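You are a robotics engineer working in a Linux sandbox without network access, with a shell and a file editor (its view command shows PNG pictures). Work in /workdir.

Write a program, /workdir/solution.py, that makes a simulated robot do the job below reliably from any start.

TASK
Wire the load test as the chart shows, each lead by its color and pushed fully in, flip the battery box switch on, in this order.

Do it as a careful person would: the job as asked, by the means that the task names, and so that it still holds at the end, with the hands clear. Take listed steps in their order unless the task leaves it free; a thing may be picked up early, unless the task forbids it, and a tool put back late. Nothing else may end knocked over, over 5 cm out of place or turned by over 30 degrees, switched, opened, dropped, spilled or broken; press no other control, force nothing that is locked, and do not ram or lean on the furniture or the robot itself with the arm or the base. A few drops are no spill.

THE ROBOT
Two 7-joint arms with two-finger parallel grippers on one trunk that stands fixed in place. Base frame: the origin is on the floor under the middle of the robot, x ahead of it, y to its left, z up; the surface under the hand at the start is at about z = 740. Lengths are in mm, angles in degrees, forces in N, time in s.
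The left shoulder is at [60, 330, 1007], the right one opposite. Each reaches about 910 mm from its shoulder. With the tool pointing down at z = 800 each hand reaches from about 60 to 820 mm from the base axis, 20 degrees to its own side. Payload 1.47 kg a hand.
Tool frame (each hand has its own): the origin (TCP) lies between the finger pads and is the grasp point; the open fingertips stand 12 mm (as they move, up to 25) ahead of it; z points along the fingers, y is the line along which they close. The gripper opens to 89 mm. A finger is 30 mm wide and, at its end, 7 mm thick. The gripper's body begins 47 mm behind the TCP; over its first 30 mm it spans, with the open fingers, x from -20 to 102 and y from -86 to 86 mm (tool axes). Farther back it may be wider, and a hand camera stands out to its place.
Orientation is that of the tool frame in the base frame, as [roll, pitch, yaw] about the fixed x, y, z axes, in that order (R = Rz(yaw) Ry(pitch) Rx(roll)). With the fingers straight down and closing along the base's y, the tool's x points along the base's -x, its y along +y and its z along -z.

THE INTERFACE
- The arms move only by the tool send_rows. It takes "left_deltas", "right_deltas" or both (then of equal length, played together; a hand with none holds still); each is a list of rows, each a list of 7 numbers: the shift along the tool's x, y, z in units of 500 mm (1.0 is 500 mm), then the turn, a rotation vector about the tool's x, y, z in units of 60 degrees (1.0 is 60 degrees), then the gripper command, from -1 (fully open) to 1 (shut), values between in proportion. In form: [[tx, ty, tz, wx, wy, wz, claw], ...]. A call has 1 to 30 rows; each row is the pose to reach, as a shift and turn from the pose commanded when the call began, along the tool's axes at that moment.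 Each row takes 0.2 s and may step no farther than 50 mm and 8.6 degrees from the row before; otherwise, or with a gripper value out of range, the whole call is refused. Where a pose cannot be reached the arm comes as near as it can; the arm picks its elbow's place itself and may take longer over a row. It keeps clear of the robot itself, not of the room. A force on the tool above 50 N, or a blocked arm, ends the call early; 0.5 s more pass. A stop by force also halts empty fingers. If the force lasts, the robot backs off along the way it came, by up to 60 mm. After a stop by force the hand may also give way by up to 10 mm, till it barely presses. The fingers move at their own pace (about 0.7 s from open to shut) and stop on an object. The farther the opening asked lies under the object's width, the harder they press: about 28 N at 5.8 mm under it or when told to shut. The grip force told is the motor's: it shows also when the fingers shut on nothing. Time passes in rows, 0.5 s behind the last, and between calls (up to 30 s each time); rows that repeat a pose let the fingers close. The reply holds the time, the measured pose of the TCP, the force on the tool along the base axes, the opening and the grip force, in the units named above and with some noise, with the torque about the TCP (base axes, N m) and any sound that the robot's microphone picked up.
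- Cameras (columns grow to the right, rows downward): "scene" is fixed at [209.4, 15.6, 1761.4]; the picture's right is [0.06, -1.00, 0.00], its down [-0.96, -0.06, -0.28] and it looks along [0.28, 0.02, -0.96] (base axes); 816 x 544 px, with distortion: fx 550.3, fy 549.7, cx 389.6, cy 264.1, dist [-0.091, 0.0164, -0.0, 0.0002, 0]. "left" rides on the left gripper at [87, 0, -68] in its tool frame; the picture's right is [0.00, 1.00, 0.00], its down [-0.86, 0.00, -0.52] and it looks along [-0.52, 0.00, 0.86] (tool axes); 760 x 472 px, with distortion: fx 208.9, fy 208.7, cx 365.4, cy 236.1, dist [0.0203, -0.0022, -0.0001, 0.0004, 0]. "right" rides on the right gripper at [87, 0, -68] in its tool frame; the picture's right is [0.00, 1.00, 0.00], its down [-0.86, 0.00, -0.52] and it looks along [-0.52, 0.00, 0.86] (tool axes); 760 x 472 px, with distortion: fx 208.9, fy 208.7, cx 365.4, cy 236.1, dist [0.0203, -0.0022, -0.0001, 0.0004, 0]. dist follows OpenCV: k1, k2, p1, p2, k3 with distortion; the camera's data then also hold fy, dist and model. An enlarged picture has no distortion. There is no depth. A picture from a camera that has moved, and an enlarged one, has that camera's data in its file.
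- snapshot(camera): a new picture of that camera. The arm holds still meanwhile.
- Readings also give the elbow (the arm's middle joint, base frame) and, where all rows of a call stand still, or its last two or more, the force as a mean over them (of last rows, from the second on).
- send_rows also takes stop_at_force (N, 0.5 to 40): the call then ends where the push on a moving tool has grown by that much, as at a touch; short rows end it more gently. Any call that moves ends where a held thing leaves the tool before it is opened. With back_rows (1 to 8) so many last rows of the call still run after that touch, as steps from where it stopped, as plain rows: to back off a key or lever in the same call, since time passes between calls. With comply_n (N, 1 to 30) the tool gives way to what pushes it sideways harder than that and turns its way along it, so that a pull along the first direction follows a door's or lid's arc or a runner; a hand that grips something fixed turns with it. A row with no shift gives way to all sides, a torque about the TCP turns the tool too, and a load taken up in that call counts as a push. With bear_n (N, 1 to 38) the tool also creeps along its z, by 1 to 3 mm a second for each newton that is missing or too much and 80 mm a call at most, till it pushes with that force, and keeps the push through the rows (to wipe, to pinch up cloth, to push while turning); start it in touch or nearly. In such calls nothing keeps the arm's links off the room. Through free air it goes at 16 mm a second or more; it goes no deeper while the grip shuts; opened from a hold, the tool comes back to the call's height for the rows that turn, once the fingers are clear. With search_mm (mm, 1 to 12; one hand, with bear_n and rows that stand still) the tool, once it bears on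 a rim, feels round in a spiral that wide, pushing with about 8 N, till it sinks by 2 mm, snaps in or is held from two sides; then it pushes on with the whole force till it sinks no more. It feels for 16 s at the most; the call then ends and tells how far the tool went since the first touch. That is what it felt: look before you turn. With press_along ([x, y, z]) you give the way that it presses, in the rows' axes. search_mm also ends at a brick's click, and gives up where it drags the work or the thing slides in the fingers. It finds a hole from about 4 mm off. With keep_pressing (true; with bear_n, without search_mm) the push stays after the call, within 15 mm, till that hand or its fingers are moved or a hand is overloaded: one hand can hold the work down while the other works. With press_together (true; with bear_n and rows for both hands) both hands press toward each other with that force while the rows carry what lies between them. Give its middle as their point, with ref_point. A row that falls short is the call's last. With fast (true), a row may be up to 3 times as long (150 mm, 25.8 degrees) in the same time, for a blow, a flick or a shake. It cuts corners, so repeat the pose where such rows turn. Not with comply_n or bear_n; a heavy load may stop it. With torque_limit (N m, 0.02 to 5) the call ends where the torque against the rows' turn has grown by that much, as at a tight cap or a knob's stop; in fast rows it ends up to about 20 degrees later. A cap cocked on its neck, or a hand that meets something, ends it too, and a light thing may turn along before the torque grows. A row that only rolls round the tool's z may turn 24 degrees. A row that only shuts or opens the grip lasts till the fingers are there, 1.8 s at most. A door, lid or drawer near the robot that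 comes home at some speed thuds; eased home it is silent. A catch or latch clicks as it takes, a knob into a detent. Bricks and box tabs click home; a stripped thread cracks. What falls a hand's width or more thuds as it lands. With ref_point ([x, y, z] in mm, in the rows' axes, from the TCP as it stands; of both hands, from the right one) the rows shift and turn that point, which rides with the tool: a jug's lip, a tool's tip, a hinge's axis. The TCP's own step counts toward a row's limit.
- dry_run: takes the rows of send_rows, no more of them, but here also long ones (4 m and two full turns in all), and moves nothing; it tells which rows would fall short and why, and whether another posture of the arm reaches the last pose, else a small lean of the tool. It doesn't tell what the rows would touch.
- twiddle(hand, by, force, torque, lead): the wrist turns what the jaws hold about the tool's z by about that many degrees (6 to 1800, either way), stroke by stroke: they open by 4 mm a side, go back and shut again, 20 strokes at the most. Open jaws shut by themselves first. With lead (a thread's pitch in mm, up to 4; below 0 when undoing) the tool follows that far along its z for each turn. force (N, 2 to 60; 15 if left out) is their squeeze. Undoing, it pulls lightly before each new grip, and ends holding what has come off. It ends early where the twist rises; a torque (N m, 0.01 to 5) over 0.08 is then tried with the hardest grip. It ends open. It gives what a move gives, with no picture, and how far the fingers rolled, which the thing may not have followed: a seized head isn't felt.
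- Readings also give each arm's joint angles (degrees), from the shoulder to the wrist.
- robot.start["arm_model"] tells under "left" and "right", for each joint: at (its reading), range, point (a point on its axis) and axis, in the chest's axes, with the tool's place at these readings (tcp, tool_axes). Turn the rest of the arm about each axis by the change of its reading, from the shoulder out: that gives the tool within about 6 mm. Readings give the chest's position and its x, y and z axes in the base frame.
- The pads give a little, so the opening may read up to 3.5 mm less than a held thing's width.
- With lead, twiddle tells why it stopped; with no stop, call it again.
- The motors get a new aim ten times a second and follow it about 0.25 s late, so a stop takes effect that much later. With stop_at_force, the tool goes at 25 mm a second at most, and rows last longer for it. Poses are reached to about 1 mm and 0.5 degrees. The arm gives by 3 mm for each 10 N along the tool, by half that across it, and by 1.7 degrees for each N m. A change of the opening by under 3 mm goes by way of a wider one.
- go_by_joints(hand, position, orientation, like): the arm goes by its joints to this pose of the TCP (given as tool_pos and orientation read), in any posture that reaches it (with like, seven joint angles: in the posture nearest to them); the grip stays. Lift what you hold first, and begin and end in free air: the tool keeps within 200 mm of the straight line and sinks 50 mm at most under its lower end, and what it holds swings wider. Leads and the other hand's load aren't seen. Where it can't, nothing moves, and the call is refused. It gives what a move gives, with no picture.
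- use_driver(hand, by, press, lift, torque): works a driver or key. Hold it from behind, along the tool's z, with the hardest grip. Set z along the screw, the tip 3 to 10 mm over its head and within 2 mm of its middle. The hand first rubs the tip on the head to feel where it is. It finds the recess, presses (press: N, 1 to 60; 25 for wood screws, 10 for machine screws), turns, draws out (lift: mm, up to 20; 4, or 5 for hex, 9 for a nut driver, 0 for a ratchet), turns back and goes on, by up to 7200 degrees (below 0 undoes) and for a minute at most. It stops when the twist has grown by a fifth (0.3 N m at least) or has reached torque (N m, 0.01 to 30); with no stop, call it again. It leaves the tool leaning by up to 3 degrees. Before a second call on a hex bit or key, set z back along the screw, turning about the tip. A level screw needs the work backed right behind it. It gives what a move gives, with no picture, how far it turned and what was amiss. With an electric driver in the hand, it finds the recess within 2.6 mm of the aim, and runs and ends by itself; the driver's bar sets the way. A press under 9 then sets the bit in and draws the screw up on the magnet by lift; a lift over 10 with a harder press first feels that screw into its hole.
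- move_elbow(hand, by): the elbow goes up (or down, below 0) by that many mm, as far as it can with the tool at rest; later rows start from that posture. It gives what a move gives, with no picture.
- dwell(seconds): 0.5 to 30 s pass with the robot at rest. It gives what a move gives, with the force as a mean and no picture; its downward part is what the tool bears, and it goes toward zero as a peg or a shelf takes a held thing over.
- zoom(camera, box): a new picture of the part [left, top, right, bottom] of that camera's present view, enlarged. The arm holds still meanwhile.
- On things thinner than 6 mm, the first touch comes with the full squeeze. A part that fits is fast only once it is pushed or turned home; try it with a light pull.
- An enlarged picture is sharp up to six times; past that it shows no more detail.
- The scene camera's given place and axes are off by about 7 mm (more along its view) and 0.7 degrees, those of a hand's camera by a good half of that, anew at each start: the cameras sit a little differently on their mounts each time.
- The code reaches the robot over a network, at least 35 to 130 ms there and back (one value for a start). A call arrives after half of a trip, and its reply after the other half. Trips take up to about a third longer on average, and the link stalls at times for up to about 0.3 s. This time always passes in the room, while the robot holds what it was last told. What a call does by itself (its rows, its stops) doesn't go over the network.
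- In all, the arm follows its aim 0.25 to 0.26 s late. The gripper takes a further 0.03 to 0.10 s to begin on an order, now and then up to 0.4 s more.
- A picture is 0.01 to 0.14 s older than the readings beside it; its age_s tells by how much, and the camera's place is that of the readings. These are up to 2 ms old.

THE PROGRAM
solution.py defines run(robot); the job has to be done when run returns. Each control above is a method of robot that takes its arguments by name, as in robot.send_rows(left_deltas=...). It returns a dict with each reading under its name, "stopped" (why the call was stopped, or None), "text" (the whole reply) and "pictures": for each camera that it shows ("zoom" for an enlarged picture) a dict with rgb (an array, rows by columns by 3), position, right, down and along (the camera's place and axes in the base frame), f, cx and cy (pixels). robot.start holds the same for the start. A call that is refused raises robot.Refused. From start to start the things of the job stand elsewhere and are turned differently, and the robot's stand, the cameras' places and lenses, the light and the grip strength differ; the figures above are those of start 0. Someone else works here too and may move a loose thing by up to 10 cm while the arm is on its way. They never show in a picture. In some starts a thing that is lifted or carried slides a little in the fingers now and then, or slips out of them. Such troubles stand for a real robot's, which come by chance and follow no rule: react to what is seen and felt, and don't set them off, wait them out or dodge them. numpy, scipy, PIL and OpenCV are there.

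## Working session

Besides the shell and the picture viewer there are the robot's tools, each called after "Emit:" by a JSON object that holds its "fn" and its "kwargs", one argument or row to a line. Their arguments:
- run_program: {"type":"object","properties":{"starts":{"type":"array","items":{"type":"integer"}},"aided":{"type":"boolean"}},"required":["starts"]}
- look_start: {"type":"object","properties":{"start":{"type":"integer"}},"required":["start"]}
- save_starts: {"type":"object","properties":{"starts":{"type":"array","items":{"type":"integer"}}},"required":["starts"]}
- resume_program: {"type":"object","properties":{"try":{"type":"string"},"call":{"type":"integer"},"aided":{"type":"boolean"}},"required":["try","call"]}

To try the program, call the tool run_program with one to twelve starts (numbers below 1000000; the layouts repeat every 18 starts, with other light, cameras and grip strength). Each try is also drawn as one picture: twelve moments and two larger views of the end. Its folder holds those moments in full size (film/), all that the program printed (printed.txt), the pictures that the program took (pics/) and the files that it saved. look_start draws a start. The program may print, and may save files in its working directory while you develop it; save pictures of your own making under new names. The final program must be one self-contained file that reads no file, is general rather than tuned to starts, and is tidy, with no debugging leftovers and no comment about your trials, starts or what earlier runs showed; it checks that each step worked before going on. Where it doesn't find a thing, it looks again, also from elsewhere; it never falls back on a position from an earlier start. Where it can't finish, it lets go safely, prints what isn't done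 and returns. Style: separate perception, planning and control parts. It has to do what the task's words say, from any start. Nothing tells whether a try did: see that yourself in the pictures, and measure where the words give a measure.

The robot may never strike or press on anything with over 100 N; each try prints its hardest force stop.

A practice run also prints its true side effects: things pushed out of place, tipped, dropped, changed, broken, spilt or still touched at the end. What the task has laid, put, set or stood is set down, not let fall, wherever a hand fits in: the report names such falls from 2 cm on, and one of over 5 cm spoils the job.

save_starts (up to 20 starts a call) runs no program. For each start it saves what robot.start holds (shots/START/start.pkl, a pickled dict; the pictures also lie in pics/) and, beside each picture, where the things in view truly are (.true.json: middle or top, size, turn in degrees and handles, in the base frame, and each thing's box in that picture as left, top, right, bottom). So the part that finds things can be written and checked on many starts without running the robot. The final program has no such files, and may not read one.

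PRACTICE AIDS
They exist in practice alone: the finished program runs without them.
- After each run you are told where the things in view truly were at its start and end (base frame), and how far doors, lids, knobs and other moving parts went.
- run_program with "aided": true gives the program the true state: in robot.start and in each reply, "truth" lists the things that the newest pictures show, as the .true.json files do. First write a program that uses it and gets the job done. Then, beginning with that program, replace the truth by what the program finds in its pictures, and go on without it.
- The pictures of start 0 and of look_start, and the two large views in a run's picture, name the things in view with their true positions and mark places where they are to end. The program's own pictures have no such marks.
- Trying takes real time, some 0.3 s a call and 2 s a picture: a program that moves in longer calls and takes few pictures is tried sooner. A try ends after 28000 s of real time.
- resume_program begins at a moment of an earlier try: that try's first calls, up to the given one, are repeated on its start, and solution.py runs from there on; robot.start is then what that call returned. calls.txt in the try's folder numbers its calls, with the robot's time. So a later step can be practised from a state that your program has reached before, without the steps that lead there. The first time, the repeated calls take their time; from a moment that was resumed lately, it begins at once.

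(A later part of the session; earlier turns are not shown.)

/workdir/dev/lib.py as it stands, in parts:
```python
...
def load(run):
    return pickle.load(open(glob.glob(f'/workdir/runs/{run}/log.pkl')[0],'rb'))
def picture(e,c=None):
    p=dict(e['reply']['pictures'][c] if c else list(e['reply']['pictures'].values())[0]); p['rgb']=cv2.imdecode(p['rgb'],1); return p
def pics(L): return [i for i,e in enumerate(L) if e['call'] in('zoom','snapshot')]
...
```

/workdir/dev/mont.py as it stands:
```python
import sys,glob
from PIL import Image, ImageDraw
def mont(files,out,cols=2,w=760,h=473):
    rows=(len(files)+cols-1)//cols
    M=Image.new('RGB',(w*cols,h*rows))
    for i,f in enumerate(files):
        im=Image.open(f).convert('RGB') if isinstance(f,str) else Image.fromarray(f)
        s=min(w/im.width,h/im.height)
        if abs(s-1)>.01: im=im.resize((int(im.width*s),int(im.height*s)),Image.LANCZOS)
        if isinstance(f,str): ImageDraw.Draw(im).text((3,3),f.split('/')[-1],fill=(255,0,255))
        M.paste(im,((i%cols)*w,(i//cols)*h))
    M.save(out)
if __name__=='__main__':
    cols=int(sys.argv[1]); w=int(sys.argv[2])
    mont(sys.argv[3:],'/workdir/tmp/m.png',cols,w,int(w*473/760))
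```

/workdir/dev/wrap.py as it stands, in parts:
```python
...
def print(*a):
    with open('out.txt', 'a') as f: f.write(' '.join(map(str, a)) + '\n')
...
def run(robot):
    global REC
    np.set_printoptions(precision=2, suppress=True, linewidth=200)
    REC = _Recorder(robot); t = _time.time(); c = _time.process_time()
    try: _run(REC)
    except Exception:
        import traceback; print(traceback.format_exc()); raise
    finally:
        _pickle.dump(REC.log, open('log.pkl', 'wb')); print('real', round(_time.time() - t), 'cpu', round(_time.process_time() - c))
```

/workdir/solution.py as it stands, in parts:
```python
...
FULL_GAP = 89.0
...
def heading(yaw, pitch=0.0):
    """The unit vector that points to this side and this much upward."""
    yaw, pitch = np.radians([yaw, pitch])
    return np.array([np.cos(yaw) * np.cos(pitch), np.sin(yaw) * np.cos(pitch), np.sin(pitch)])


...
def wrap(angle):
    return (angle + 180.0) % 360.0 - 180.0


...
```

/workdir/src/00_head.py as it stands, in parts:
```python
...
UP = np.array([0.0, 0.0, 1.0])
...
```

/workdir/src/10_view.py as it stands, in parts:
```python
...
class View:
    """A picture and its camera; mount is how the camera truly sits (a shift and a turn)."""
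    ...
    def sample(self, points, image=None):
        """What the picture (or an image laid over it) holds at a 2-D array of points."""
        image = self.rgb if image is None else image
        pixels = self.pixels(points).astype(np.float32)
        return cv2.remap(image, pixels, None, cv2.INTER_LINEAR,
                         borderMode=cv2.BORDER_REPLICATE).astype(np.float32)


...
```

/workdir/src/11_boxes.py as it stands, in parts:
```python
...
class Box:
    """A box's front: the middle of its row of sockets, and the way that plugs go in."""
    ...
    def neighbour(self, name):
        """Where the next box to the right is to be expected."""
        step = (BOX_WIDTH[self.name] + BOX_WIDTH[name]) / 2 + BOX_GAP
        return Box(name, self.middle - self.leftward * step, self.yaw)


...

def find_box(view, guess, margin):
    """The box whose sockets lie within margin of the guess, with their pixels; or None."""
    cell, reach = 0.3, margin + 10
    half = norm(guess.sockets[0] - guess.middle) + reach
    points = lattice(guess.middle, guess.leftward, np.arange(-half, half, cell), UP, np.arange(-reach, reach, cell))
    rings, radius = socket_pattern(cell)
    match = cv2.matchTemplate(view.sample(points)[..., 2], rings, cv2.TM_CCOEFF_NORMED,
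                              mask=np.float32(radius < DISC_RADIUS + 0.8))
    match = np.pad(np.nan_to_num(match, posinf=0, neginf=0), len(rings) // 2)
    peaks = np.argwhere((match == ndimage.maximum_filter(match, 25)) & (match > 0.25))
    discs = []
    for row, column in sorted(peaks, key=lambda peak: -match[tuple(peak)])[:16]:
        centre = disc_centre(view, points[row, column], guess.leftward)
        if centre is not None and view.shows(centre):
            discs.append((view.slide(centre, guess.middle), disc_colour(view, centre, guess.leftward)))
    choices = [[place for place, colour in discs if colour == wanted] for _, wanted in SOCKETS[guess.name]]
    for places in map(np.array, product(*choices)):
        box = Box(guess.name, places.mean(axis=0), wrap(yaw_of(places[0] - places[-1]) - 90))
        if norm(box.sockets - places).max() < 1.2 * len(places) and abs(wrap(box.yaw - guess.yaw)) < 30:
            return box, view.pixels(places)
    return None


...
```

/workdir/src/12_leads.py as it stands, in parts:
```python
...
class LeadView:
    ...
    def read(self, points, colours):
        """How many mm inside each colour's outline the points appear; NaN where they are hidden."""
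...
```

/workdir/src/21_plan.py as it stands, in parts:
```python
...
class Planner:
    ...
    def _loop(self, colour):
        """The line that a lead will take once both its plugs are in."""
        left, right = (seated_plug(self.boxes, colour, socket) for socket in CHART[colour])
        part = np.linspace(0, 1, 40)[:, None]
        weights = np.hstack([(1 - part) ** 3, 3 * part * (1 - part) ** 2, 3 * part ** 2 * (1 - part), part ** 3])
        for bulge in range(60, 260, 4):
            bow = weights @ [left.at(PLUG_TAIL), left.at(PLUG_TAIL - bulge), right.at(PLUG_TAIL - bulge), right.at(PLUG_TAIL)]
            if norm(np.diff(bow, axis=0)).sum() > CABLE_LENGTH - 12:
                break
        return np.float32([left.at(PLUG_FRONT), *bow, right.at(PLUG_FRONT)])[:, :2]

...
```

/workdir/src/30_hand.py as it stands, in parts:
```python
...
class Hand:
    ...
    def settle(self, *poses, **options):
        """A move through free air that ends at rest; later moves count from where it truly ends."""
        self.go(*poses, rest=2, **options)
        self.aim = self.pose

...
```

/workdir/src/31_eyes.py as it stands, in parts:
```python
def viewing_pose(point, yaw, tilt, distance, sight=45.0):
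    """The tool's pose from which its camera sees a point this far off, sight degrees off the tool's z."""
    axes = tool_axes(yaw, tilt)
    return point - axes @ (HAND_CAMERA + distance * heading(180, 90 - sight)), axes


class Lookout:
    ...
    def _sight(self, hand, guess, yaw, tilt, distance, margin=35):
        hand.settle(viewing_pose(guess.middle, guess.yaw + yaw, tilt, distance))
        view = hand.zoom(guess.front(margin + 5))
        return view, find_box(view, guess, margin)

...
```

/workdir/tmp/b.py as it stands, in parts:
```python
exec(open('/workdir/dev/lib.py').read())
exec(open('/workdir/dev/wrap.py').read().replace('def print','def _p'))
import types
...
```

View /workdir/tmp/m.png

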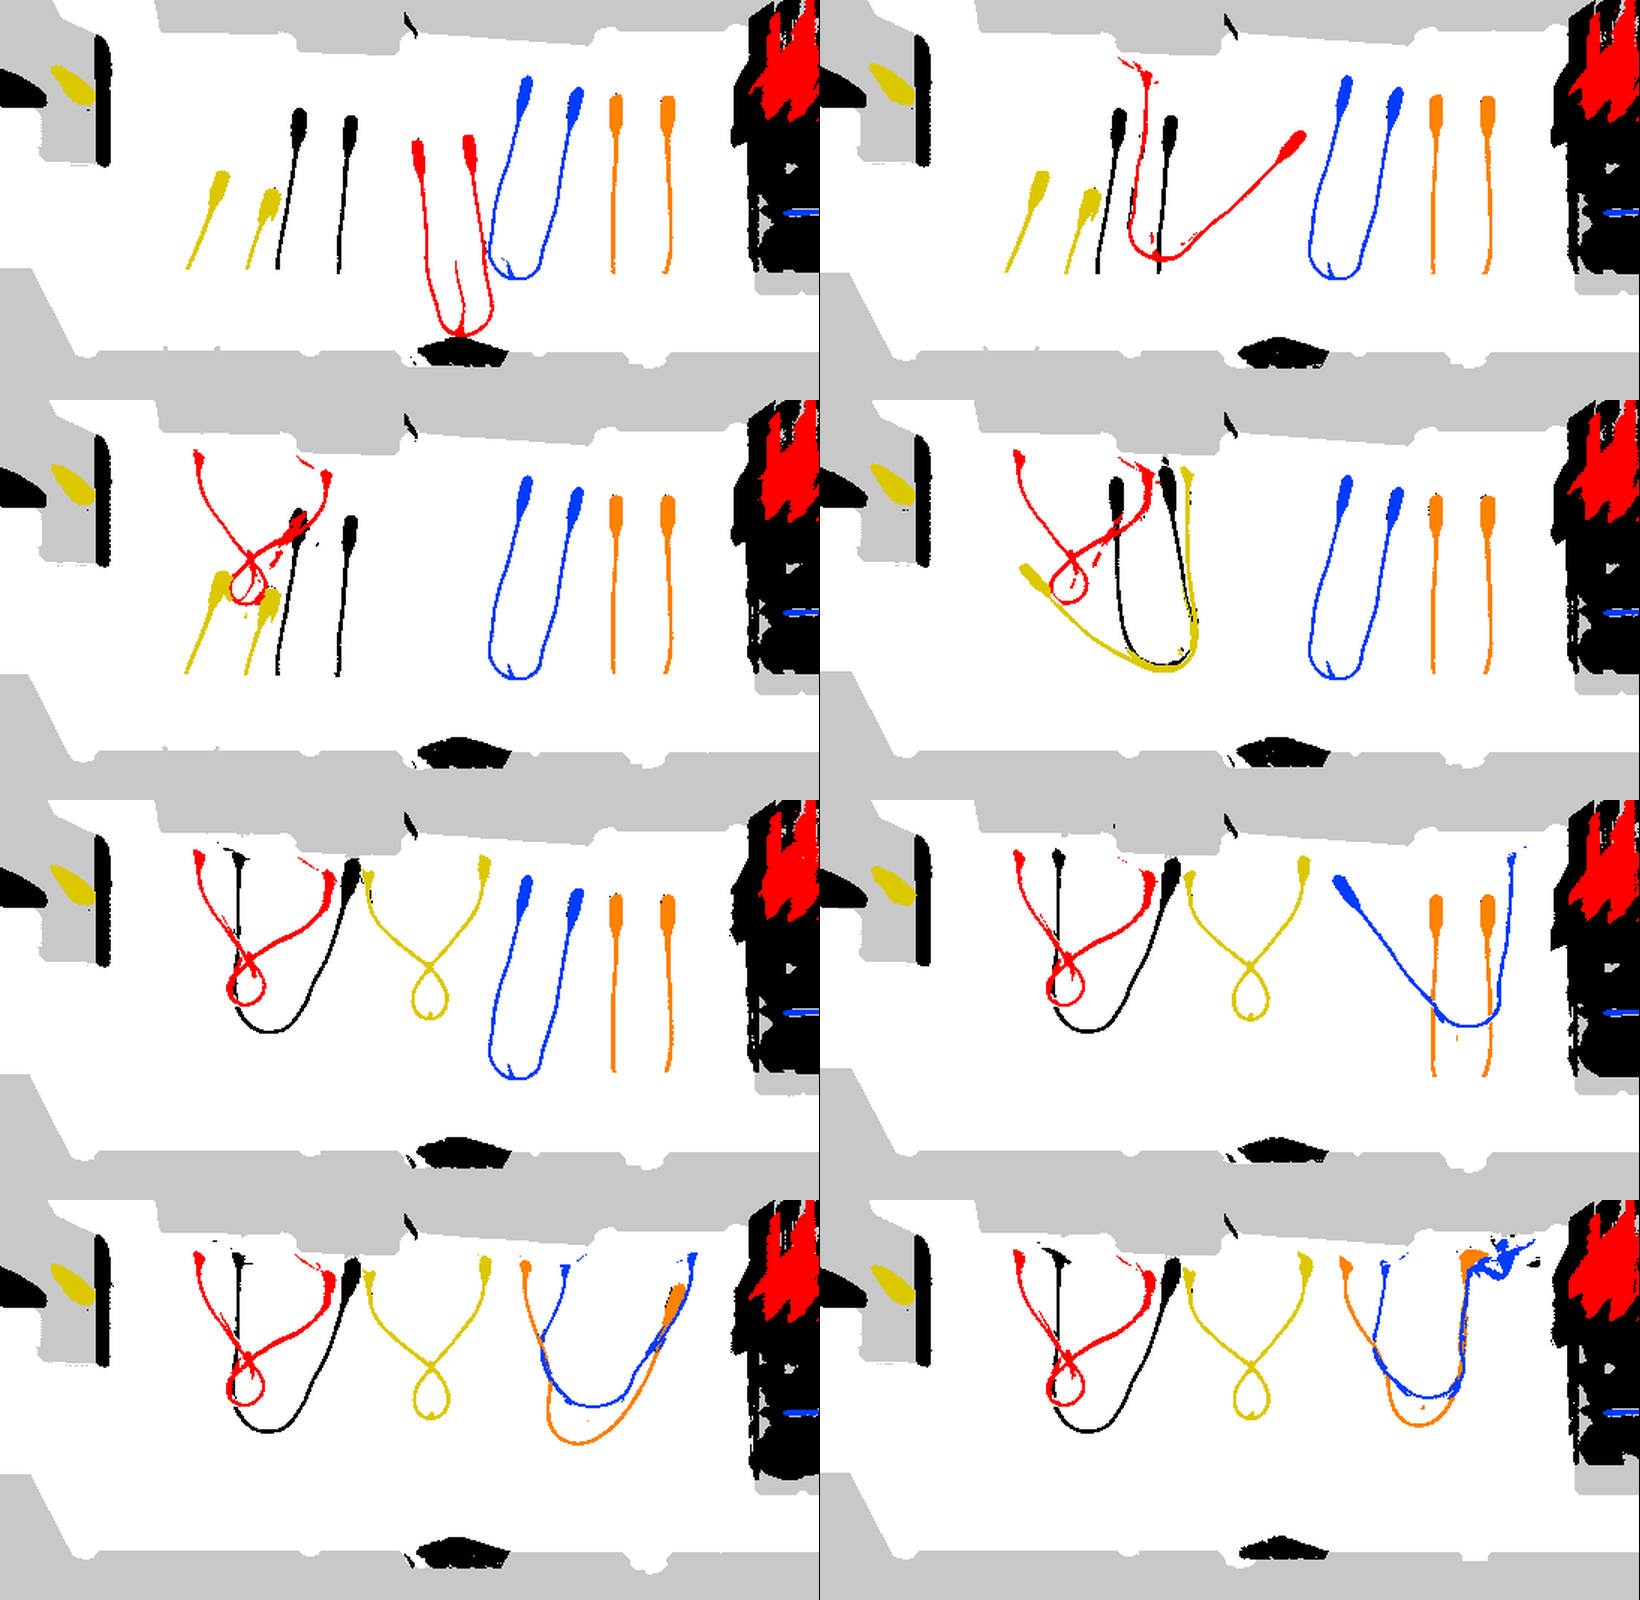

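```bash
cd /workdir && sed -i 's/return np.float32(\[left.at(PLUG_FRONT), \*bow, right.at(PLUG_FRONT)\])\[:, :2\]/return np.float32([point[:2] for point in (left.at(PLUG_FRONT), *bow, right.at(PLUG_FRONT))])/' src/21_plan.py && python3 tmp/b.py
```

```text
== 0 call 0 t 0 [('black', 'red', 'yellow', 'orange', 'blue')] ('right', 'red', None, -8.0, 18.0, array([-68.,   0.,  -1.]), 18.0)
4.5 0.6 0.1 -321.5
== 1 call 0 t 0 [('orange', 'red', 'blue')] ('right', 'blue', None, -8.0, 18.0, array([-42.,   8.,  -2.]), 18.0)
2.1 0.3 0.1 -321.5
== 2 call 0 t 0 [('red', 'orange', 'blue')] ('left', 'red', ('battery', '+'), -5.0, 14.5, array([ 37., 209.,  36.]), 52.0)
2.0 0.3 0.0 -321.5
== 3 call 0 t 0 [('red', 'blue')] ('left', 'red', ('battery', '+'), -5.0, 14.5, array([ 36., 210.,  36.]), 52.0)
1.1 0.2 0.0 -321.5
== 4 call 0 t 0 [('black', 'yellow', 'red', 'orange', 'blue')] ('left', 'red', None, -8.0, 18.0, array([-106.,    0.,   -1.]), 18.0)
4.6 0.5 0.1 -315.5
== 5 call 0 t 0 [('orange', 'black', 'yellow', 'blue')] ('left', 'blue', None, -8.0, 18.0, array([-49.,  24.,  -1.]), 18.0)
3.2 0.4 0.1 -315.5
== 6 call 0 t 0 [('black', 'orange', 'blue')] ('left', 'black', None, -67.0, 11.0, array([-96.,   0.,   1.]), 8.0)
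2.6 0.3 0.1 -315.5
== 7 call 0 t 0 [('black', 'orange')] ('left', 'black', None, -67.0, 11.0, array([-97.,   0.,   1.]), 8.0)
2.1 0.2 0.1 -315.5
```

```bash
cd /workdir && cat src/*.py dev/wrap.py > solution.py
```

```text
(no output)
```

Emit:
{"fn": "run_program", "kwargs": {
  "starts": [18,21,27,31],
  "aided": true
}}

```text
start 18: the program crashed; ended at 37 s after 26 calls; force stops 0; side effects: none; picture: runs/008_start18/film.png
truly, at the start (base frame, mm): black banana lead middle [394.0, 176.0, 742.0]; black rig plug middle [507.0, 169.0, 745.0], turned 73.0 degrees; black rig plug middle [492.0, 119.0, 745.0], turned 73.0 degrees; red banana lead middle [407.0, 72.0, 742.0]; red rig plug middle [519.0, 46.0, 745.0], turned 64.0 degrees; red rig plug middle [495.0, -1.0, 745.0], turned 64.0 degrees; yellow banana lead middle [430.0, 274.0, 742.0]; yellow rig plug middle [541.0, 300.0, 745.0], turned 90.0 degrees; yellow rig plug middle [541.0, 248.0, 745.0], turned 90.0 degrees; orange banana lead middle [444.0, -211.0, 742.0]; orange rig plug middle [552.0, -174.0, 745.0], turned 96.0 degrees; orange rig plug middle [557.0, -226.0, 745.0], turned 96.0 degrees; blue banana lead middle [378.0, -36.0, 742.0]; blue rig plug middle [490.0, -56.0, 745.0], turned 66.0 degrees; blue rig plug middle [469.0, -104.0, 745.0], turned 66.0 degrees; battery box switch middle [624.0, 231.0, 827.0], turned to -12.0 degrees (shut -12.0, open 12.0)
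truly, at the end (base frame, mm): black banana lead middle [394.0, 176.0, 742.0]; black rig plug middle [507.0, 169.0, 745.0], turned 73.0 degrees; black rig plug middle [492.0, 119.0, 745.0], turned 73.0 degrees; red banana lead middle [407.0, 72.0, 742.0]; red rig plug middle [519.0, 46.0, 745.0], turned 64.0 degrees; red rig plug middle [495.0, -1.0, 745.0], turned 64.0 degrees; yellow banana lead middle [430.0, 274.0, 742.0]; yellow rig plug middle [541.0, 300.0, 745.0], turned 90.0 degrees; yellow rig plug middle [541.0, 248.0, 745.0], turned 90.0 degrees; orange banana lead middle [444.0, -211.0, 742.0]; orange rig plug middle [552.0, -174.0, 745.0], turned 96.0 degrees; orange rig plug middle [557.0, -226.0, 745.0], turned 96.0 degrees; blue banana lead middle [378.0, -36.0, 742.0]; blue rig plug middle [490.0, -56.0, 745.0], turned 66.0 degrees; blue rig plug middle [469.0, -104.0, 745.0], turned 66.0 degrees; battery box switch middle [624.0, 231.0, 827.0], turned to -12.0 degrees (shut -12.0, open 12.0)
truly, parts that move: battery box switch turns from -12 (shut) to 12 (open) degrees: -12 at the start, -12 to -12 on the way, -12 at the end
Traceback (most recent call last):
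  File "solution.py", line 1374, in run
    try: _run(REC)
         ~~~~^^^^^
  File "solution.py", line 1322, in run
    job.lookout.find_boxes()
    ~~~~~~~~~~~~~~~~~~~~~~^^
  File "solution.py", line 1052, in find_boxes
    sightings.append(self._search(hand, guesses))
                     ~~~~~~~~~~~~^^^^^^^^^^^^^^^
  File "solution.py", line 1028, in _search
    raise Setback(f"the {guesses[0].name} box was not found")
<run_path>.Setback: the converter box was not found

start 21: the program crashed; ended at 37 s after 26 calls; force stops 0; side effects: none; picture: runs/008_start21/film.png
truly, at the start (base frame, mm): black banana lead middle [300.0, 117.0, 742.0]; black rig plug middle [411.0, 141.0, 745.0], turned 89.0 degrees; black rig plug middle [410.0, 89.0, 745.0], turned 89.0 degrees; red banana lead middle [332.0, -26.0, 746.0]; red rig plug middle [436.0, 15.0, 745.0], turned 100.0 degrees; red rig plug middle [445.0, -35.0, 745.0], turned 99.0 degrees; yellow banana lead middle [299.0, 200.0, 742.0]; yellow rig plug middle [381.0, 279.0, 745.0], turned 121.0 degrees; yellow rig plug middle [408.0, 234.0, 745.0], turned 121.0 degrees; orange banana lead middle [266.0, -132.0, 742.0]; orange rig plug middle [375.0, -165.0, 745.0], turned 60.0 degrees; orange rig plug middle [349.0, -210.0, 745.0], turned 60.0 degrees; blue banana lead middle [260.0, -38.0, 742.0]; blue rig plug middle [373.0, -54.0, 745.0], turned 69.0 degrees; blue rig plug middle [354.0, -102.0, 745.0], turned 69.0 degrees; battery box switch middle [508.0, 234.0, 827.0], turned to -12.0 degrees (shut -12.0, open 12.0)
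truly, at the end (base frame, mm): black banana lead middle [300.0, 117.0, 742.0]; black rig plug middle [411.0, 141.0, 745.0], turned 89.0 degrees; black rig plug middle [410.0, 89.0, 745.0], turned 89.0 degrees; red banana lead middle [332.0, -26.0, 746.0]; red rig plug middle [436.0, 15.0, 745.0], turned 100.0 degrees; red rig plug middle [445.0, -35.0, 745.0], turned 99.0 degrees; yellow banana lead middle [299.0, 200.0, 742.0]; yellow rig plug middle [381.0, 279.0, 745.0], turned 121.0 degrees; yellow rig plug middle [408.0, 234.0, 745.0], turned 121.0 degrees; orange banana lead middle [266.0, -132.0, 742.0]; orange rig plug middle [375.0, -165.0, 745.0], turned 60.0 degrees; orange rig plug middle [349.0, -210.0, 745.0], turned 60.0 degrees; blue banana lead middle [260.0, -38.0, 742.0]; blue rig plug middle [373.0, -54.0, 745.0], turned 69.0 degrees; blue rig plug middle [354.0, -102.0, 745.0], turned 69.0 degrees; battery box switch middle [508.0, 234.0, 827.0], turned to -12.0 degrees (shut -12.0, open 12.0)
truly, parts that move: battery box switch turns from -12 (shut) to 12 (open) degrees: -12 at the start, -12 to -12 on the way, -12 at the end
Traceback (most recent call last):
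  File "solution.py", line 1374, in run
    try: _run(REC)
         ~~~~^^^^^
  File "solution.py", line 1322, in run
    job.lookout.find_boxes()
    ~~~~~~~~~~~~~~~~~~~~~~^^
  File "solution.py", line 1052, in find_boxes
    sightings.append(self._search(hand, guesses))
                     ~~~~~~~~~~~~^^^^^^^^^^^^^^^
  File "solution.py", line 1028, in _search
    raise Setback(f"the {guesses[0].name} box was not found")
<run_path>.Setback: the converter box was not found

start 27: the program crashed; ended at 23 s after 15 calls; force stops 0; side effects: none; picture: runs/008_start27/film.png
truly, at the start (base frame, mm): black banana lead middle [498.0, 122.0, 742.0]; black rig plug middle [601.0, 171.0, 745.0], turned 102.0 degrees; black rig plug middle [612.0, 120.0, 745.0], turned 102.0 degrees; red banana lead middle [525.0, 5.0, 742.0]; red rig plug middle [629.0, 53.0, 745.0], turned 102.0 degrees; red rig plug middle [639.0, 2.0, 745.0], turned 102.0 degrees; yellow banana lead middle [456.0, 242.0, 742.0]; yellow rig plug middle [569.0, 257.0, 745.0], turned 85.0 degrees; yellow rig plug middle [564.0, 206.0, 745.0], turned 85.0 degrees; orange banana lead middle [418.0, -121.0, 743.0]; orange rig plug middle [529.0, -160.0, 746.0], turned 59.0 degrees; orange rig plug middle [491.0, -205.0, 746.0], turned 57.0 degrees; blue banana lead middle [516.0, -156.0, 742.0]; blue rig plug middle [620.0, -109.0, 745.0], turned 101.0 degrees; blue rig plug middle [630.0, -160.0, 745.0], turned 101.0 degrees; battery box switch middle [715.0, 231.0, 827.0], turned to -12.0 degrees (shut -12.0, open 12.0)
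truly, at the end (base frame, mm): black banana lead middle [498.0, 122.0, 742.0]; black rig plug middle [601.0, 171.0, 745.0], turned 102.0 degrees; black rig plug middle [612.0, 120.0, 745.0], turned 102.0 degrees; red banana lead middle [525.0, 5.0, 742.0]; red rig plug middle [629.0, 53.0, 745.0], turned 102.0 degrees; red rig plug middle [639.0, 2.0, 745.0], turned 102.0 degrees; yellow banana lead middle [456.0, 242.0, 742.0]; yellow rig plug middle [569.0, 257.0, 745.0], turned 85.0 degrees; yellow rig plug middle [564.0, 206.0, 745.0], turned 85.0 degrees; orange banana lead middle [418.0, -121.0, 743.0]; orange rig plug middle [529.0, -160.0, 746.0], turned 59.0 degrees; orange rig plug middle [491.0, -205.0, 746.0], turned 57.0 degrees; blue banana lead middle [516.0, -156.0, 742.0]; blue rig plug middle [620.0, -109.0, 745.0], turned 101.0 degrees; blue rig plug middle [630.0, -160.0, 745.0], turned 101.0 degrees; battery box switch middle [715.0, 231.0, 827.0], turned to -12.0 degrees (shut -12.0, open 12.0)
truly, parts that move: battery box switch turns from -12 (shut) to 12 (open) degrees: -12 at the start, -12 to -12 on the way, -12 at the end
Traceback (most recent call last):
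  File "solution.py", line 1374, in run
    try: _run(REC)
         ~~~~^^^^^
  File "solution.py", line 1322, in run
    job.lookout.find_boxes()
    ~~~~~~~~~~~~~~~~~~~~~~^^
  File "solution.py", line 1052, in find_boxes
    sightings.append(self._search(hand, guesses))
                     ~~~~~~~~~~~~^^^^^^^^^^^^^^^
  File "solution.py", line 1028, in _search
    raise Setback(f"the {guesses[0].name} box was not found")
<run_path>.Setback: the ammeter box was not found

start 31: the program crashed; ended at 38 s after 26 calls; force stops 0; side effects: none; picture: runs/008_start31/film.png
truly, at the start (base frame, mm): black banana lead middle [401.0, 244.0, 742.0]; black rig plug middle [515.0, 256.0, 745.0], turned 83.0 degrees; black rig plug middle [508.0, 205.0, 745.0], turned 83.0 degrees; red banana lead middle [377.0, 98.0, 742.0]; red rig plug middle [485.0, 137.0, 745.0], turned 97.0 degrees; red rig plug middle [491.0, 85.0, 745.0], turned 97.0 degrees; yellow banana lead middle [341.0, 348.0, 742.0]; yellow rig plug middle [454.0, 335.0, 745.0], turned 71.0 degrees; yellow rig plug middle [437.0, 286.0, 745.0], turned 71.0 degrees; orange banana lead middle [417.0, -87.0, 742.0]; orange rig plug middle [529.0, -62.0, 745.0], turned 90.0 degrees; orange rig plug middle [528.0, -114.0, 745.0], turned 90.0 degrees; blue banana lead middle [433.0, 29.0, 742.0]; blue rig plug middle [548.0, 29.0, 745.0], turned 77.0 degrees; blue rig plug middle [536.0, -21.0, 745.0], turned 77.0 degrees; battery box switch middle [633.0, 336.0, 827.0], turned to -12.0 degrees (shut -12.0, open 12.0)
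truly, at the end (base frame, mm): black banana lead middle [401.0, 244.0, 742.0]; black rig plug middle [515.0, 256.0, 745.0], turned 83.0 degrees; black rig plug middle [508.0, 205.0, 745.0], turned 83.0 degrees; red banana lead middle [377.0, 98.0, 742.0]; red rig plug middle [485.0, 137.0, 745.0], turned 97.0 degrees; red rig plug middle [491.0, 85.0, 745.0], turned 97.0 degrees; yellow banana lead middle [341.0, 348.0, 742.0]; yellow rig plug middle [454.0, 335.0, 745.0], turned 71.0 degrees; yellow rig plug middle [437.0, 286.0, 745.0], turned 71.0 degrees; orange banana lead middle [417.0, -87.0, 742.0]; orange rig plug middle [529.0, -62.0, 745.0], turned 90.0 degrees; orange rig plug middle [528.0, -114.0, 745.0], turned 90.0 degrees; blue banana lead middle [433.0, 29.0, 742.0]; blue rig plug middle [548.0, 29.0, 745.0], turned 77.0 degrees; blue rig plug middle [536.0, -21.0, 745.0], turned 77.0 degrees; battery box switch middle [633.0, 336.0, 827.0], turned to -12.0 degrees (shut -12.0, open 12.0)
truly, parts that move: battery box switch turns from -12 (shut) to 12 (open) degrees: -12 at the start, -12 to -12 on the way, -12 at the end
Traceback (most recent call last):
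  File "solution.py", line 1374, in run
    try: _run(REC)
         ~~~~^^^^^
  File "solution.py", line 1322, in run
    job.lookout.find_boxes()
    ~~~~~~~~~~~~~~~~~~~~~~^^
  File "solution.py", line 1052, in find_boxes
    sightings.append(self._search(hand, guesses))
                     ~~~~~~~~~~~~^^^^^^^^^^^^^^^
  File "solution.py", line 1028, in _search
    raise Setback(f"the {guesses[0].name} box was not found")
<run_path>.Setback: the converter box was not found
```

```bash
cd /workdir && cat > tmp/c.py <<'E'
exec(open('/workdir/dev/lib.py').read())
_dc=disc_colour
def disc_colour(view,point,leftward):
    angles = np.linspace(0, 2 * np.pi, 24, endpoint=False)
    ring = point + 5.4 * (np.outer(np.cos(angles), leftward) + np.outer(np.sin(angles), UP))
    s=view.sample(ring[None]); r=_dc(view,point,leftward); print('     ',r,np.median(cv2.cvtColor(s/255,cv2.COLOR_RGB2HSV)[0],0)); return r
for run,i0,g in (('008_start18',6,Box('converter',np.array([612.,-57,782]),0)),('008_start27',1,Box('ammeter',np.array([690.,100,782]),0))):
    L=load(run); P=[i for i in pics(L) if L[i]['call']=='zoom']
    for i in P[i0:i0+2]: print(i,find_box(View(picture(L[i])),g,50))
    mont([picture(L[i])['rgb'] for i in P],'/workdir/tmp/m.png',5,380,236)
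E
python3 tmp/c.py
```

```text
20 None
      red [2.94 0.71 0.56]
22 None
      red [0.   0.67 0.45]
      yellow [50.    0.71  0.5 ]
9 (Box(name='ammeter', middle=array([700.32,  96.09, 782.  ]), yaw=0.1072955214934268), array([[456.49, 303.57],
       [298.23, 313.24]]))
      red [358.83   0.66   0.45]
      yellow [49.89  0.69  0.51]
11 (Box(name='ammeter', middle=array([699.35,  92.7 , 782.  ]), yaw=-0.17089883499750158), array([[418.12, 282.12],
       [284.38, 268.8 ]]))
```

```bash
cd /workdir && cat > tmp/c.py <<'E'
exec(open('/workdir/dev/lib.py').read())
ims=[]
for run,sl in (('008_start18',slice(5,9)),('008_start27',slice(0,4))):
    L=load(run); P=[i for i in pics(L) if L[i]['call']=='zoom']
    ims+=[picture(L[i])['rgb'] for i in P[sl]]
    print([L[i]['kw']['box'] for i in P[sl]])
mont(ims,'/workdir/tmp/m.png',4,380,236)
E
python3 tmp/c.py
```

```text
[[280, 239, 448, 344], [278, 239, 447, 344], [263, 233, 449, 348], [282, 232, 469, 348]]
[[301, 253, 428, 332], [302, 251, 429, 330], [291, 249, 434, 338], [299, 247, 442, 335]]
```

View /workdir/tmp/m.png

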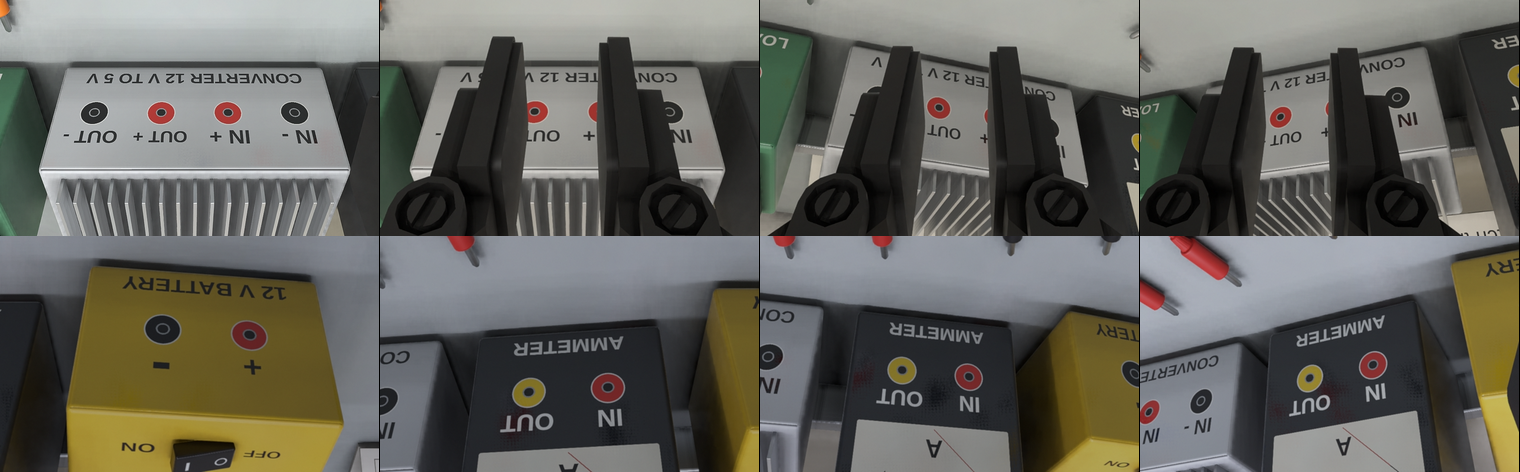

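```bash
cd /workdir && python3 - <<'E'
p='/workdir/src/11_boxes.py'; s=open(p).read()
s=s.replace("return Box(name, self.middle - self.leftward * step, self.yaw)","return Box(name, self.middle - heading(90) * step, 0.0)")
s=s.replace('''def find_box(view, guess, margin):
    """The box whose sockets lie within margin of the guess, with their pixels; or None."""
''','''def find_box(view, guess, margin):
    """The box whose sockets lie within margin of the guess, with their pixels; or None."""
    planes = (Box(guess.name, guess.middle + guess.inward * depth, guess.yaw + turn)
              for turn, depth in product((0, 12, -12), (0, 18, -18, 36, -36)))
    return next(filter(None, (box_in_plane(view, plane, margin) for plane in planes)), None)


def box_in_plane(view, guess, margin):
''')
open(p,'w').write(s)
p='/workdir/src/31_eyes.py'; s=open(p).read()
s=s.replace("hand.settle(viewing_pose(guess.middle, guess.yaw + yaw, tilt, distance))","hand.settle(viewing_pose(guess.middle, guess.yaw + yaw, tilt, distance), opening=FULL_GAP)")
open(p,'w').write(s)
p='/workdir/dev/wrap.py'; s=open(p).read()
s=s.replace("print(traceback.format_exc()); raise","print(traceback.format_exc()); raise RuntimeError('see out.txt') from None")
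open(p,'w').write(s)
E
cat src/*.py dev/wrap.py > solution.py
```

```text
(no output)
```

Emit:
{"fn": "run_program", "kwargs": {
  "starts": [18],
  "aided": true
}}

```text
start 18: the program ran to its end; ended at 1134 s after 654 calls; force stops 0; side effects: none; picture: runs/009_start18/film.png
truly, at the start (base frame, mm): black banana lead middle [394.0, 176.0, 742.0]; black rig plug middle [507.0, 169.0, 745.0], turned 73.0 degrees; black rig plug middle [492.0, 119.0, 745.0], turned 73.0 degrees; red banana lead middle [407.0, 72.0, 742.0]; red rig plug middle [519.0, 46.0, 745.0], turned 64.0 degrees; red rig plug middle [495.0, -1.0, 745.0], turned 64.0 degrees; yellow banana lead middle [430.0, 274.0, 742.0]; yellow rig plug middle [541.0, 300.0, 745.0], turned 90.0 degrees; yellow rig plug middle [541.0, 248.0, 745.0], turned 90.0 degrees; orange banana lead middle [444.0, -211.0, 742.0]; orange rig plug middle [552.0, -174.0, 745.0], turned 96.0 degrees; orange rig plug middle [557.0, -226.0, 745.0], turned 96.0 degrees; blue banana lead middle [378.0, -36.0, 742.0]; blue rig plug middle [490.0, -56.0, 745.0], turned 66.0 degrees; blue rig plug middle [469.0, -104.0, 745.0], turned 66.0 degrees; battery box switch middle [624.0, 231.0, 827.0], turned to -12.0 degrees (shut -12.0, open 12.0)
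truly, at the end (base frame, mm): black banana lead middle [383.0, 105.0, 742.0]; black rig plug middle [481.0, 50.0, 745.0], turned 57.0 degrees; black rig plug middle [470.0, 43.0, 745.0], turned 64.0 degrees; red banana lead middle [494.0, 165.0, 765.0]; red rig plug middle [589.0, 252.0, 782.0], turned 87.0 degrees; red rig plug middle [601.0, 117.0, 782.0], turned 91.0 degrees; yellow banana lead middle [494.0, 21.0, 762.0]; yellow rig plug middle [601.0, 77.0, 782.0], turned 91.0 degrees; yellow rig plug middle [600.0, -38.0, 782.0], turned 90.0 degrees; orange banana lead middle [512.0, -177.0, 770.0]; orange rig plug middle [599.0, -78.0, 782.0], turned 90.0 degrees; orange rig plug middle [600.0, -196.0, 782.0], turned 89.0 degrees; blue banana lead middle [492.0, -177.0, 763.0]; blue rig plug middle [599.0, -118.0, 782.0], turned 90.0 degrees; blue rig plug middle [599.0, -236.0, 782.0], turned 89.0 degrees; battery box switch middle [624.0, 230.0, 827.0], turned to 12.0 degrees (shut -12.0, open 12.0)
truly, parts that move: battery box switch turns from -12 (shut) to 12 (open) degrees: -12 at the start, -12 to 12 on the way, 12 at the end
```

```bash
cd /workdir; cut -c1-330 runs/009_start18/out.txt | grep -v '   box' | head -150
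```

```text
left 6 [ 3.82  1.1  -1.67  0.43  0.27 -0.2 ] 0.5192197882165892
right 5 [ 3.57  5.68  1.38  0.72 -0.18 -0.15] 0.6238518071695388
loose [('red', [-90.0, 32.0, 7.0], -26, 0, 0.88), ('red', [-113.0, -14.0, 7.0], -26, -1, 0.84), ('black', [-69.0, 426.0, 67.0], 85, 2, 0.68), ('yellow', [-67.0, 233.0, 6.0], 0, 1, 0.84), ('yellow', [-67.0, 285.0, 6.0], 0, 0, 0.81), ('orange', [-56.0, -187.0, 6.0], 6, 0, 0.93), ('orange', [-51.0, -239.0, 6.0], 5, -2, 0.87), ('blu
== 0 call 44 t 59.1 [('red', 'black', 'yellow', 'orange', 'blue')] ('left', 'yellow', None, -8.0, 18.0, array([-106.,    0.,    0.]), 18.0)
   close [ 0.5   0.17 -0.  ] -0.3 1.0
   touch 0.2 [-0.2  0.4 -0.4]
   gap 11.0
loose [('red', [-113.0, -14.0, 7.0], -27, 0, 0.95), ('red', [-90.0, 32.0, 7.0], -27, 0, 0.92), ('black', [-72.0, 410.0, 71.0], -92, 0, 0.63), ('yellow', [-165.0, 219.0, 7.0], -29, 0, 0.86), ('yellow', [-81.0, 284.0, 7.0], -15, -1, 0.83), ('orange', [-57.0, -187.0, 6.0], 5, 0, 0.93), ('orange', [-51.0, -239.0, 5.0], 5, -2, 0.93),
== 1 call 71 t 107.9 [('red', 'black', 'yellow', 'orange', 'blue')] ('left', 'yellow', None, -8.0, 18.0, array([-9., 16.,  0.]), 18.0)
   close [ 0.49 -0.09 -0.  ] -0.2 1.0
   touch 0.1 [-0.9  0.4 -0.3]
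   gap 10.9
loose [('red', [-90.0, 32.0, 7.0], -27, 0, 0.89), ('red', [-113.0, -14.0, 7.0], -27, -1, 0.85), ('yellow', [-83.0, 284.0, 7.0], -17, -3, 0.78), ('yellow', [-167.0, 222.0, 8.0], -28, 1, 0.76), ('orange', [-51.0, -239.0, 6.0], 6, -1, 0.93), ('orange', [-56.0, -187.0, 6.0], 5, -1, 0.91), ('blue', [-139.0, -117.0, 7.0], -23, 0, 0.84
== 2 call 98 t 153.8 [('red', 'yellow', 'orange', 'blue')] ('left', 'yellow', None, -8.0, 18.0, array([-15.,   8.,   0.]), 18.0)
   close [ 0.52  0.17 -0.04] -0.1 1.0
   touch -0.0 [ 0.2 -0.8  0.7]
   gap 10.8
loose [('red', [-113.0, -14.0, 7.0], -27, -1, 0.94), ('red', [-90.0, 32.0, 7.0], -26, 0, 0.9), ('black', [-69.0, 425.0, 67.0], 85, -1, 0.62), ('yellow', [-86.0, 284.0, 7.0], -18, -1, 0.91), ('yellow', [-176.0, 219.0, 8.0], -31, 0, 0.88), ('orange', [-52.0, -239.0, 6.0], 6, -1, 0.92), ('orange', [-57.0, -187.0, 6.0], 6, 0, 0.88),
== 3 call 124 t 199.0 [('red', 'black', 'yellow', 'orange', 'blue')] ('left', 'yellow', None, -8.0, 18.0, array([-5.,  8.,  0.]), 18.0)
   close [ 0.66 -0.09 -0.  ] -0.1 1.0
   touch 0.2 [0.1 0.2 1.2]
   gap 11.1
loose [('red', [-90.0, 32.0, 7.0], -27, 0, 0.92), ('red', [-113.0, -14.0, 7.0], -26, 0, 0.88), ('yellow', [-177.0, 216.0, 8.0], -31, 0, 0.92), ('yellow', [-87.0, 285.0, 7.0], -18, -1, 0.91), ('orange', [-57.0, -187.0, 6.0], 6, 0, 0.9), ('orange', [-51.0, -239.0, 5.0], 5, -2, 0.85), ('blue', [-139.0, -117.0, 7.0], -24, 0, 0.89), 
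== 4 call 151 t 244.4 [('red', 'yellow', 'orange', 'blue')] ('left', 'red', ('battery', '+'), -8.0, 18.0, array([ 70., 206.,  36.]), 42.0)
   close [ 0.57 -0.67  0.  ] -0.1 1.0
   touch 0.2 [0.3 0.2 0.3]
   gap 11.0
   line up [-0.01 -0.15  0.  ] [0.03 0.45 0.45] 11.0
   a 12.3 [-0.75  0.23  1.12]
   b 0.5 [-3.75  0.71 -0.09] ['heard: snap'] 11.0
   b 0.6 [-5.05 -0.14 -0.15] ['heard: snap'] 11.0
   b -0.1 [-8.05  0.57  0.92] ['heard: snap'] 11.0
loose [('red', [-119.0, -3.0, 7.0], -67, 1, 0.79), ('yellow', [-87.0, 285.0, 7.0], -19, 3, 0.92), ('yellow', [-177.0, 216.0, 8.0], -31, 1, 0.9), ('orange', [-57.0, -187.0, 6.0], 5, 0, 0.94), ('orange', [-51.0, -239.0, 6.0], 5, -2, 0.93), ('blue', [-139.0, -117.0, 7.0], -24, 0, 0.93), ('blue', [-118.0, -70.0, 7.0], -24, 0, 0.93)]
== 5 call 185 t 309.3 [('red', 'yellow', 'orange', 'blue')] ('right', 'red', ('ammeter', 'IN'), -8.0, 18.0, array([110., 106.,  36.]), 42.0)
   close [ 1.73  0.29 -0.  ] -0.1 1.0
   touch -0.2 [-0.4 -0.3  0.6]
   gap 10.9
   line up [ 1.4  -0.45  0.01] [-0.01  1.8   0.9 ] 10.9
   a 13.3 [-1.05  0.94 -0.31]
   b 1.3 [-2.83  2.88 -1.22] [] 10.9
   b 1.3 [-5.38  2.38 -1.54] [] 10.9
   b -0.4 [-6.83  2.46 -1.64] ['heard: snap'] 10.9
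loose [('black', [-72.0, 410.0, 71.0], -93, 4, 0.68), ('yellow', [-87.0, 285.0, 6.0], -18, 0, 0.9), ('yellow', [-177.0, 216.0, 8.0], -31, 0, 0.89), ('orange', [-56.0, -187.0, 6.0], 6, 0, 0.81), ('orange', [-50.0, -239.0, 5.0], 5, 0, 0.8), ('blue', [-118.0, -69.0, 7.0], -24, 0, 0.81), ('blue', [-138.0, -117.0, 7.0], -24, 0, 0.78)
== 6 call 219 t 371.9 [('orange', 'black', 'yellow', 'blue')] ('right', 'blue', None, -8.0, 18.0, array([-59.,   0.,   0.]), 18.0)
   close [ 0.88  0.44 -0.  ] 0.5 1.0
   touch 0.0 [-0.6  0.5  0.3]
   gap 10.7
loose [('yellow', [-177.0, 216.0, 7.0], -31, 0, 0.99), ('yellow', [-87.0, 285.0, 7.0], -19, 2, 0.94), ('orange', [-57.0, -187.0, 7.0], 5, 0, 0.96), ('orange', [-51.0, -239.0, 7.0], 6, 0, 0.95), ('blue', [-120.0, -69.0, 8.0], -20, 0, 0.93), ('blue', [-190.0, -126.0, 7.0], -22, 0, 0.9)]
== 7 call 246 t 418.6 [('orange', 'yellow', 'blue')] ('right', 'blue', None, -8.0, 18.0, array([-15.,   0.,   0.]), 18.0)
   close [ 1.18  0.36 -0.  ] 0.1 1.0
   touch -0.0 [0.4 0.5 0.5]
   gap 11.0
loose [('black', [-69.0, 426.0, 66.0], 86, 0, 0.63), ('yellow', [-87.0, 285.0, 7.0], -18, -2, 0.89), ('yellow', [-177.0, 216.0, 7.0], -31, 1, 0.85), ('orange', [-56.0, -187.0, 6.0], 5, -1, 0.91), ('orange', [-51.0, -239.0, 6.0], 5, 0, 0.89), ('blue', [-121.0, -69.0, 7.0], -20, 0, 0.87), ('blue', [-202.0, -134.0, 6.0], -28, -2, 0
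== 8 call 273 t 463.6 [('orange', 'black', 'yellow', 'blue')] ('right', 'orange', ('converter', 'OUT+'), -8.0, 18.0, array([48., 96., 36.]), 42.0)
   close [0.8  0.33 0.  ] 0.4 1.0
   touch 0.3 [0.2 0.4 1.3]
   gap 10.8
   line up [0. 0. 0.] [0.   0.3  0.75] 10.8
   a 11.8 [-1.68 -1.87 -2.74]
   b 0.9 [-3.41 -0.32 -3.2 ] ['heard: snap'] 10.8
   b 0.8 [-4.22 -0.33 -4.43] ['heard: snap'] 10.8
   b 0.6 [-7.3  -1.48 -2.59] ['heard: snap'] 10.8
loose [('black', [-73.0, 409.0, 72.0], -94, 3, 0.65), ('yellow', [-177.0, 216.0, 8.0], -31, 0, 0.87), ('yellow', [-88.0, 285.0, 8.0], -18, -2, 0.81), ('orange', [-50.0, -240.0, 6.0], -30, 0, 0.8), ('blue', [-121.0, -69.0, 7.0], -20, 0, 0.9)]
== 9 call 307 t 522.4 [('orange', 'black', 'yellow', 'blue')] ('right', 'orange', ('load', '+'), -8.0, 18.0, array([42., 29., 36.]), 42.0)
   close [ 0.65 -0.06 -0.  ] 0.3 1.0
   touch -0.1 [-0.8 -0.1  0.5]
   gap 10.7
   line up [ 0.4  -0.45 -0.  ] [0.   0.   0.15] 10.7
   a 11.7 [-0.5  -0.65 -0.11]
   b 0.7 [-2.86 -0.53 -3.21] [] 10.7
   b 0.6 [-6.18 -0.45 -3.37] [] 10.7
   b -0.8 [-6.77  0.83 -3.29] ['heard: snap'] 10.7
loose [('black', [-73.0, 410.0, 71.0], -93, 3, 0.65), ('yellow', [-177.0, 216.0, 8.0], -31, 1, 0.93), ('yellow', [-87.0, 284.0, 7.0], -19, 3, 0.87), ('blue', [-121.0, -69.0, 8.0], -20, 0, 0.93), ('blue', [-202.0, -135.0, 7.0], -29, 2, 0.88)]
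== 10 call 340 t 577.4 [('blue', 'black', 'yellow')] ('right', 'blue', ('load', '-'), -8.0, 18.0, array([ 195., -113.,   36.]), 42.0)
   close [ 1.23 -0.07 -0.  ] 0.1 1.0
   touch 0.2 [-0.5  0.3  0.3]
   gap 10.7
   line up [ 0.39 -0.31  0.  ] [0.   0.   0.15] 10.7
   a 11.9 [-1.53  0.   -0.36]
   b 0.8 [-3.33  0.41 -1.84] ['heard: snap'] 10.7
   b 0.8 [-6.08  0.8  -1.14] ['heard: snap'] 10.7
loose [('black', [-70.0, 425.0, 68.0], 86, -1, 0.65), ('yellow', [-177.0, 216.0, 7.0], -31, 0, 0.96), ('yellow', [-87.0, 285.0, 6.0], -18, 0, 0.85), ('blue', [-117.0, -67.0, 6.0], 56, 0, 0.95)]
== 11 call 374 t 638.9 [('blue', 'black', 'yellow')] ('left', 'blue', ('converter', 'OUT-'), -8.0, 18.0, array([109., -64.,  36.]), 55.5)
   close [-0.11 -0.27 -0.  ] 0.1 1.0
   touch 0.2 [0.  0.7 1.2]
   gap 11.0
   line up [ 0.4 -0.6 -0. ] [-0.   -1.35 -0.15] 11.0
   a 11.7 [-2.54 -0.62  0.2 ]
   b 0.9 [-5.05 -2.11 -0.45] ['heard: snap'] 11.0
   b 0.8 [-6.73 -1.27 -0.19] ['heard: snap'] 11.0
loose [('black', [-116.0, 106.0, 6.0], -16, -1, 0.83), ('yellow', [-177.0, 216.0, 7.0], -31, 0, 0.9), ('yellow', [-87.0, 285.0, 6.0], -19, 1, 0.9)]
== 12 call 408 t 698.3 [('yellow', 'black')] ('left', 'yellow', ('converter', 'IN+'), -8.0, 18.0, array([ 169., -267.,   36.]), 48.5)
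   close [ 0.54 -0.38 -0.  ] -0.2 1.0
   touch -0.0 [ 0.6 -0.1  1. ]
   gap 11.1
   line up [-0.4   0.15 -0.  ] [-0.   -1.5   0.15] 11.1
   a 11.8 [-1.56  2.1   1.49]
   b 3.6 [-6.15  1.83  0.87] [] 11.2
   b 3.6 [-8.64  2.56  1.53] [] 11.0
   b 1.8 [-9.48  2.17  0.22] [] 11.0
   b -0.4 [-10.13   1.74   0.07] ['heard: snap'] 11.0
loose [('yellow', [-115.0, 228.0, 6.0], 71, -2, 0.98)]
== 13 call 442 t 765.2 [('yellow',)] ('right', 'yellow', None, -155.0, 11.0, array([ -34., -160.,    0.]), 8.0)
   close [0. 0. 0.] 0.0 0.0
   touch -0.1 [-1.  -0.1  0.3]
   gap 2.7
loose [('yellow', [-158.0, 71.0, 6.0], 77, -4, 0.84)]
== 14 call 468 t 813.8 [('yellow',)] ('left', 'yellow', None, 7.0, 18.0, array([41.,  0.,  0.]), 13.5)
   close [0.72 1.99 0.  ] -0.1 1.0
   touch 0.3 [-0.3  0.4  0.8]
   gap 10.7
loose [('black', [-70.0, 426.0, 68.0], 86, 3, 0.67), ('yellow', [-123.0, 84.0, 7.0], 44, -3, 0.92)]
== 15 call 495 t 860.0 [('yellow', 'black')] ('left', 'yellow', ('ammeter', 'OUT'), -14.0, 14.5, array([114., -20.,  36.]), 42.0)
   close [ 0.9  -0.07 -0.06] -0.3 1.0
   touch -0.1 [-0.1  0.3  0.1]
   gap 10.8
   line up [ 1.4  -0.44 -0.  ] [-0.    0.15  0.45] 10.8
   a 11.5 [-0.29  0.65 -0.71]
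   b 3.3 [-5.23 -0.86 -2.24] [] 10.8
   b 3.3 [-5.77 -0.75 -2.02] [] 10.8
   b 3.3 [-8.47 -1.36 -2.24] [] 10.8
   b 3.1 [-11.57  -0.4   -2.  ] [] 10.8
   b 2.6 [-14.89   0.28  -0.69] [] 10.8
   b 2.1 [-17.78   0.92  -0.69] [] 10.8
   b 1.5 [-20.42   1.15   0.  ] [] 10.8
   b -1.6 [-19.39   1.5   -1.05] [] 10.8
   b -3.1 [-22.28   2.15   0.2 ] ['heard: snap'] 10.8
loose [('black', [-73.0, 410.0, 72.0], -93, 3, 0.68)]
== 16 call 536 t 926.7 [('black',)] None
loose [('black', [-72.0, 409.0, 71.0], -91, 0, 0.71)]
== 17 call 550 t 948.9 [('black',)] None
loose [('black', [-69.0, 426.0, 66.0], 84, -1, 0.77)]
== 18 call 566 t 973.8 [('black',)] ('left', 'black', None, -23.0, 18.0, array([-129.,    0.,  -61.]), 69.5)
   close [-2.22 -6.06 -0.01] 4.4 0.69
black lead: the black plug is no longer where it was seen
loose [('black', [-70.0, 425.0, 68.0], 86, -2, 0.64)]
== 19 call 586 t 1007.9 [('black',)] None
loose [('black', [-73.0, 410.0, 72.0], -93, 2, 0.69)]
== 20 call 601 t 1032.5 [('black',)] None
loose []
== 21 call 616 t 1056.4 [] None
rocker [624.03 229.49 827.  ] [622.79 228.77 827.  ]
press 1.5 stopped in row 16 (left hand): the force on the tool changed by as much as was asked; the commanded pose now lies on the row's line, as far along as the tool got 832.3000383817852 [ 0.3 -0.3  0.5] []
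press 6 stopped in row 21 (left hand): the force on the tool changed by as much as was asked; the commanded pose now lies on the row's line, as far along as the tool got 828.3481391890557 [ 1.6 -0.8  0.9] ['heard: click']
press 1.5 stopped in row 15 (left hand): the force on the tool changed by as much as was asked; the commanded pose now lies on the row's line, as far along as the tool got 828.4478321373467 [-0.2 -0.5 -0.2] []
real 1721 cpu 168
```

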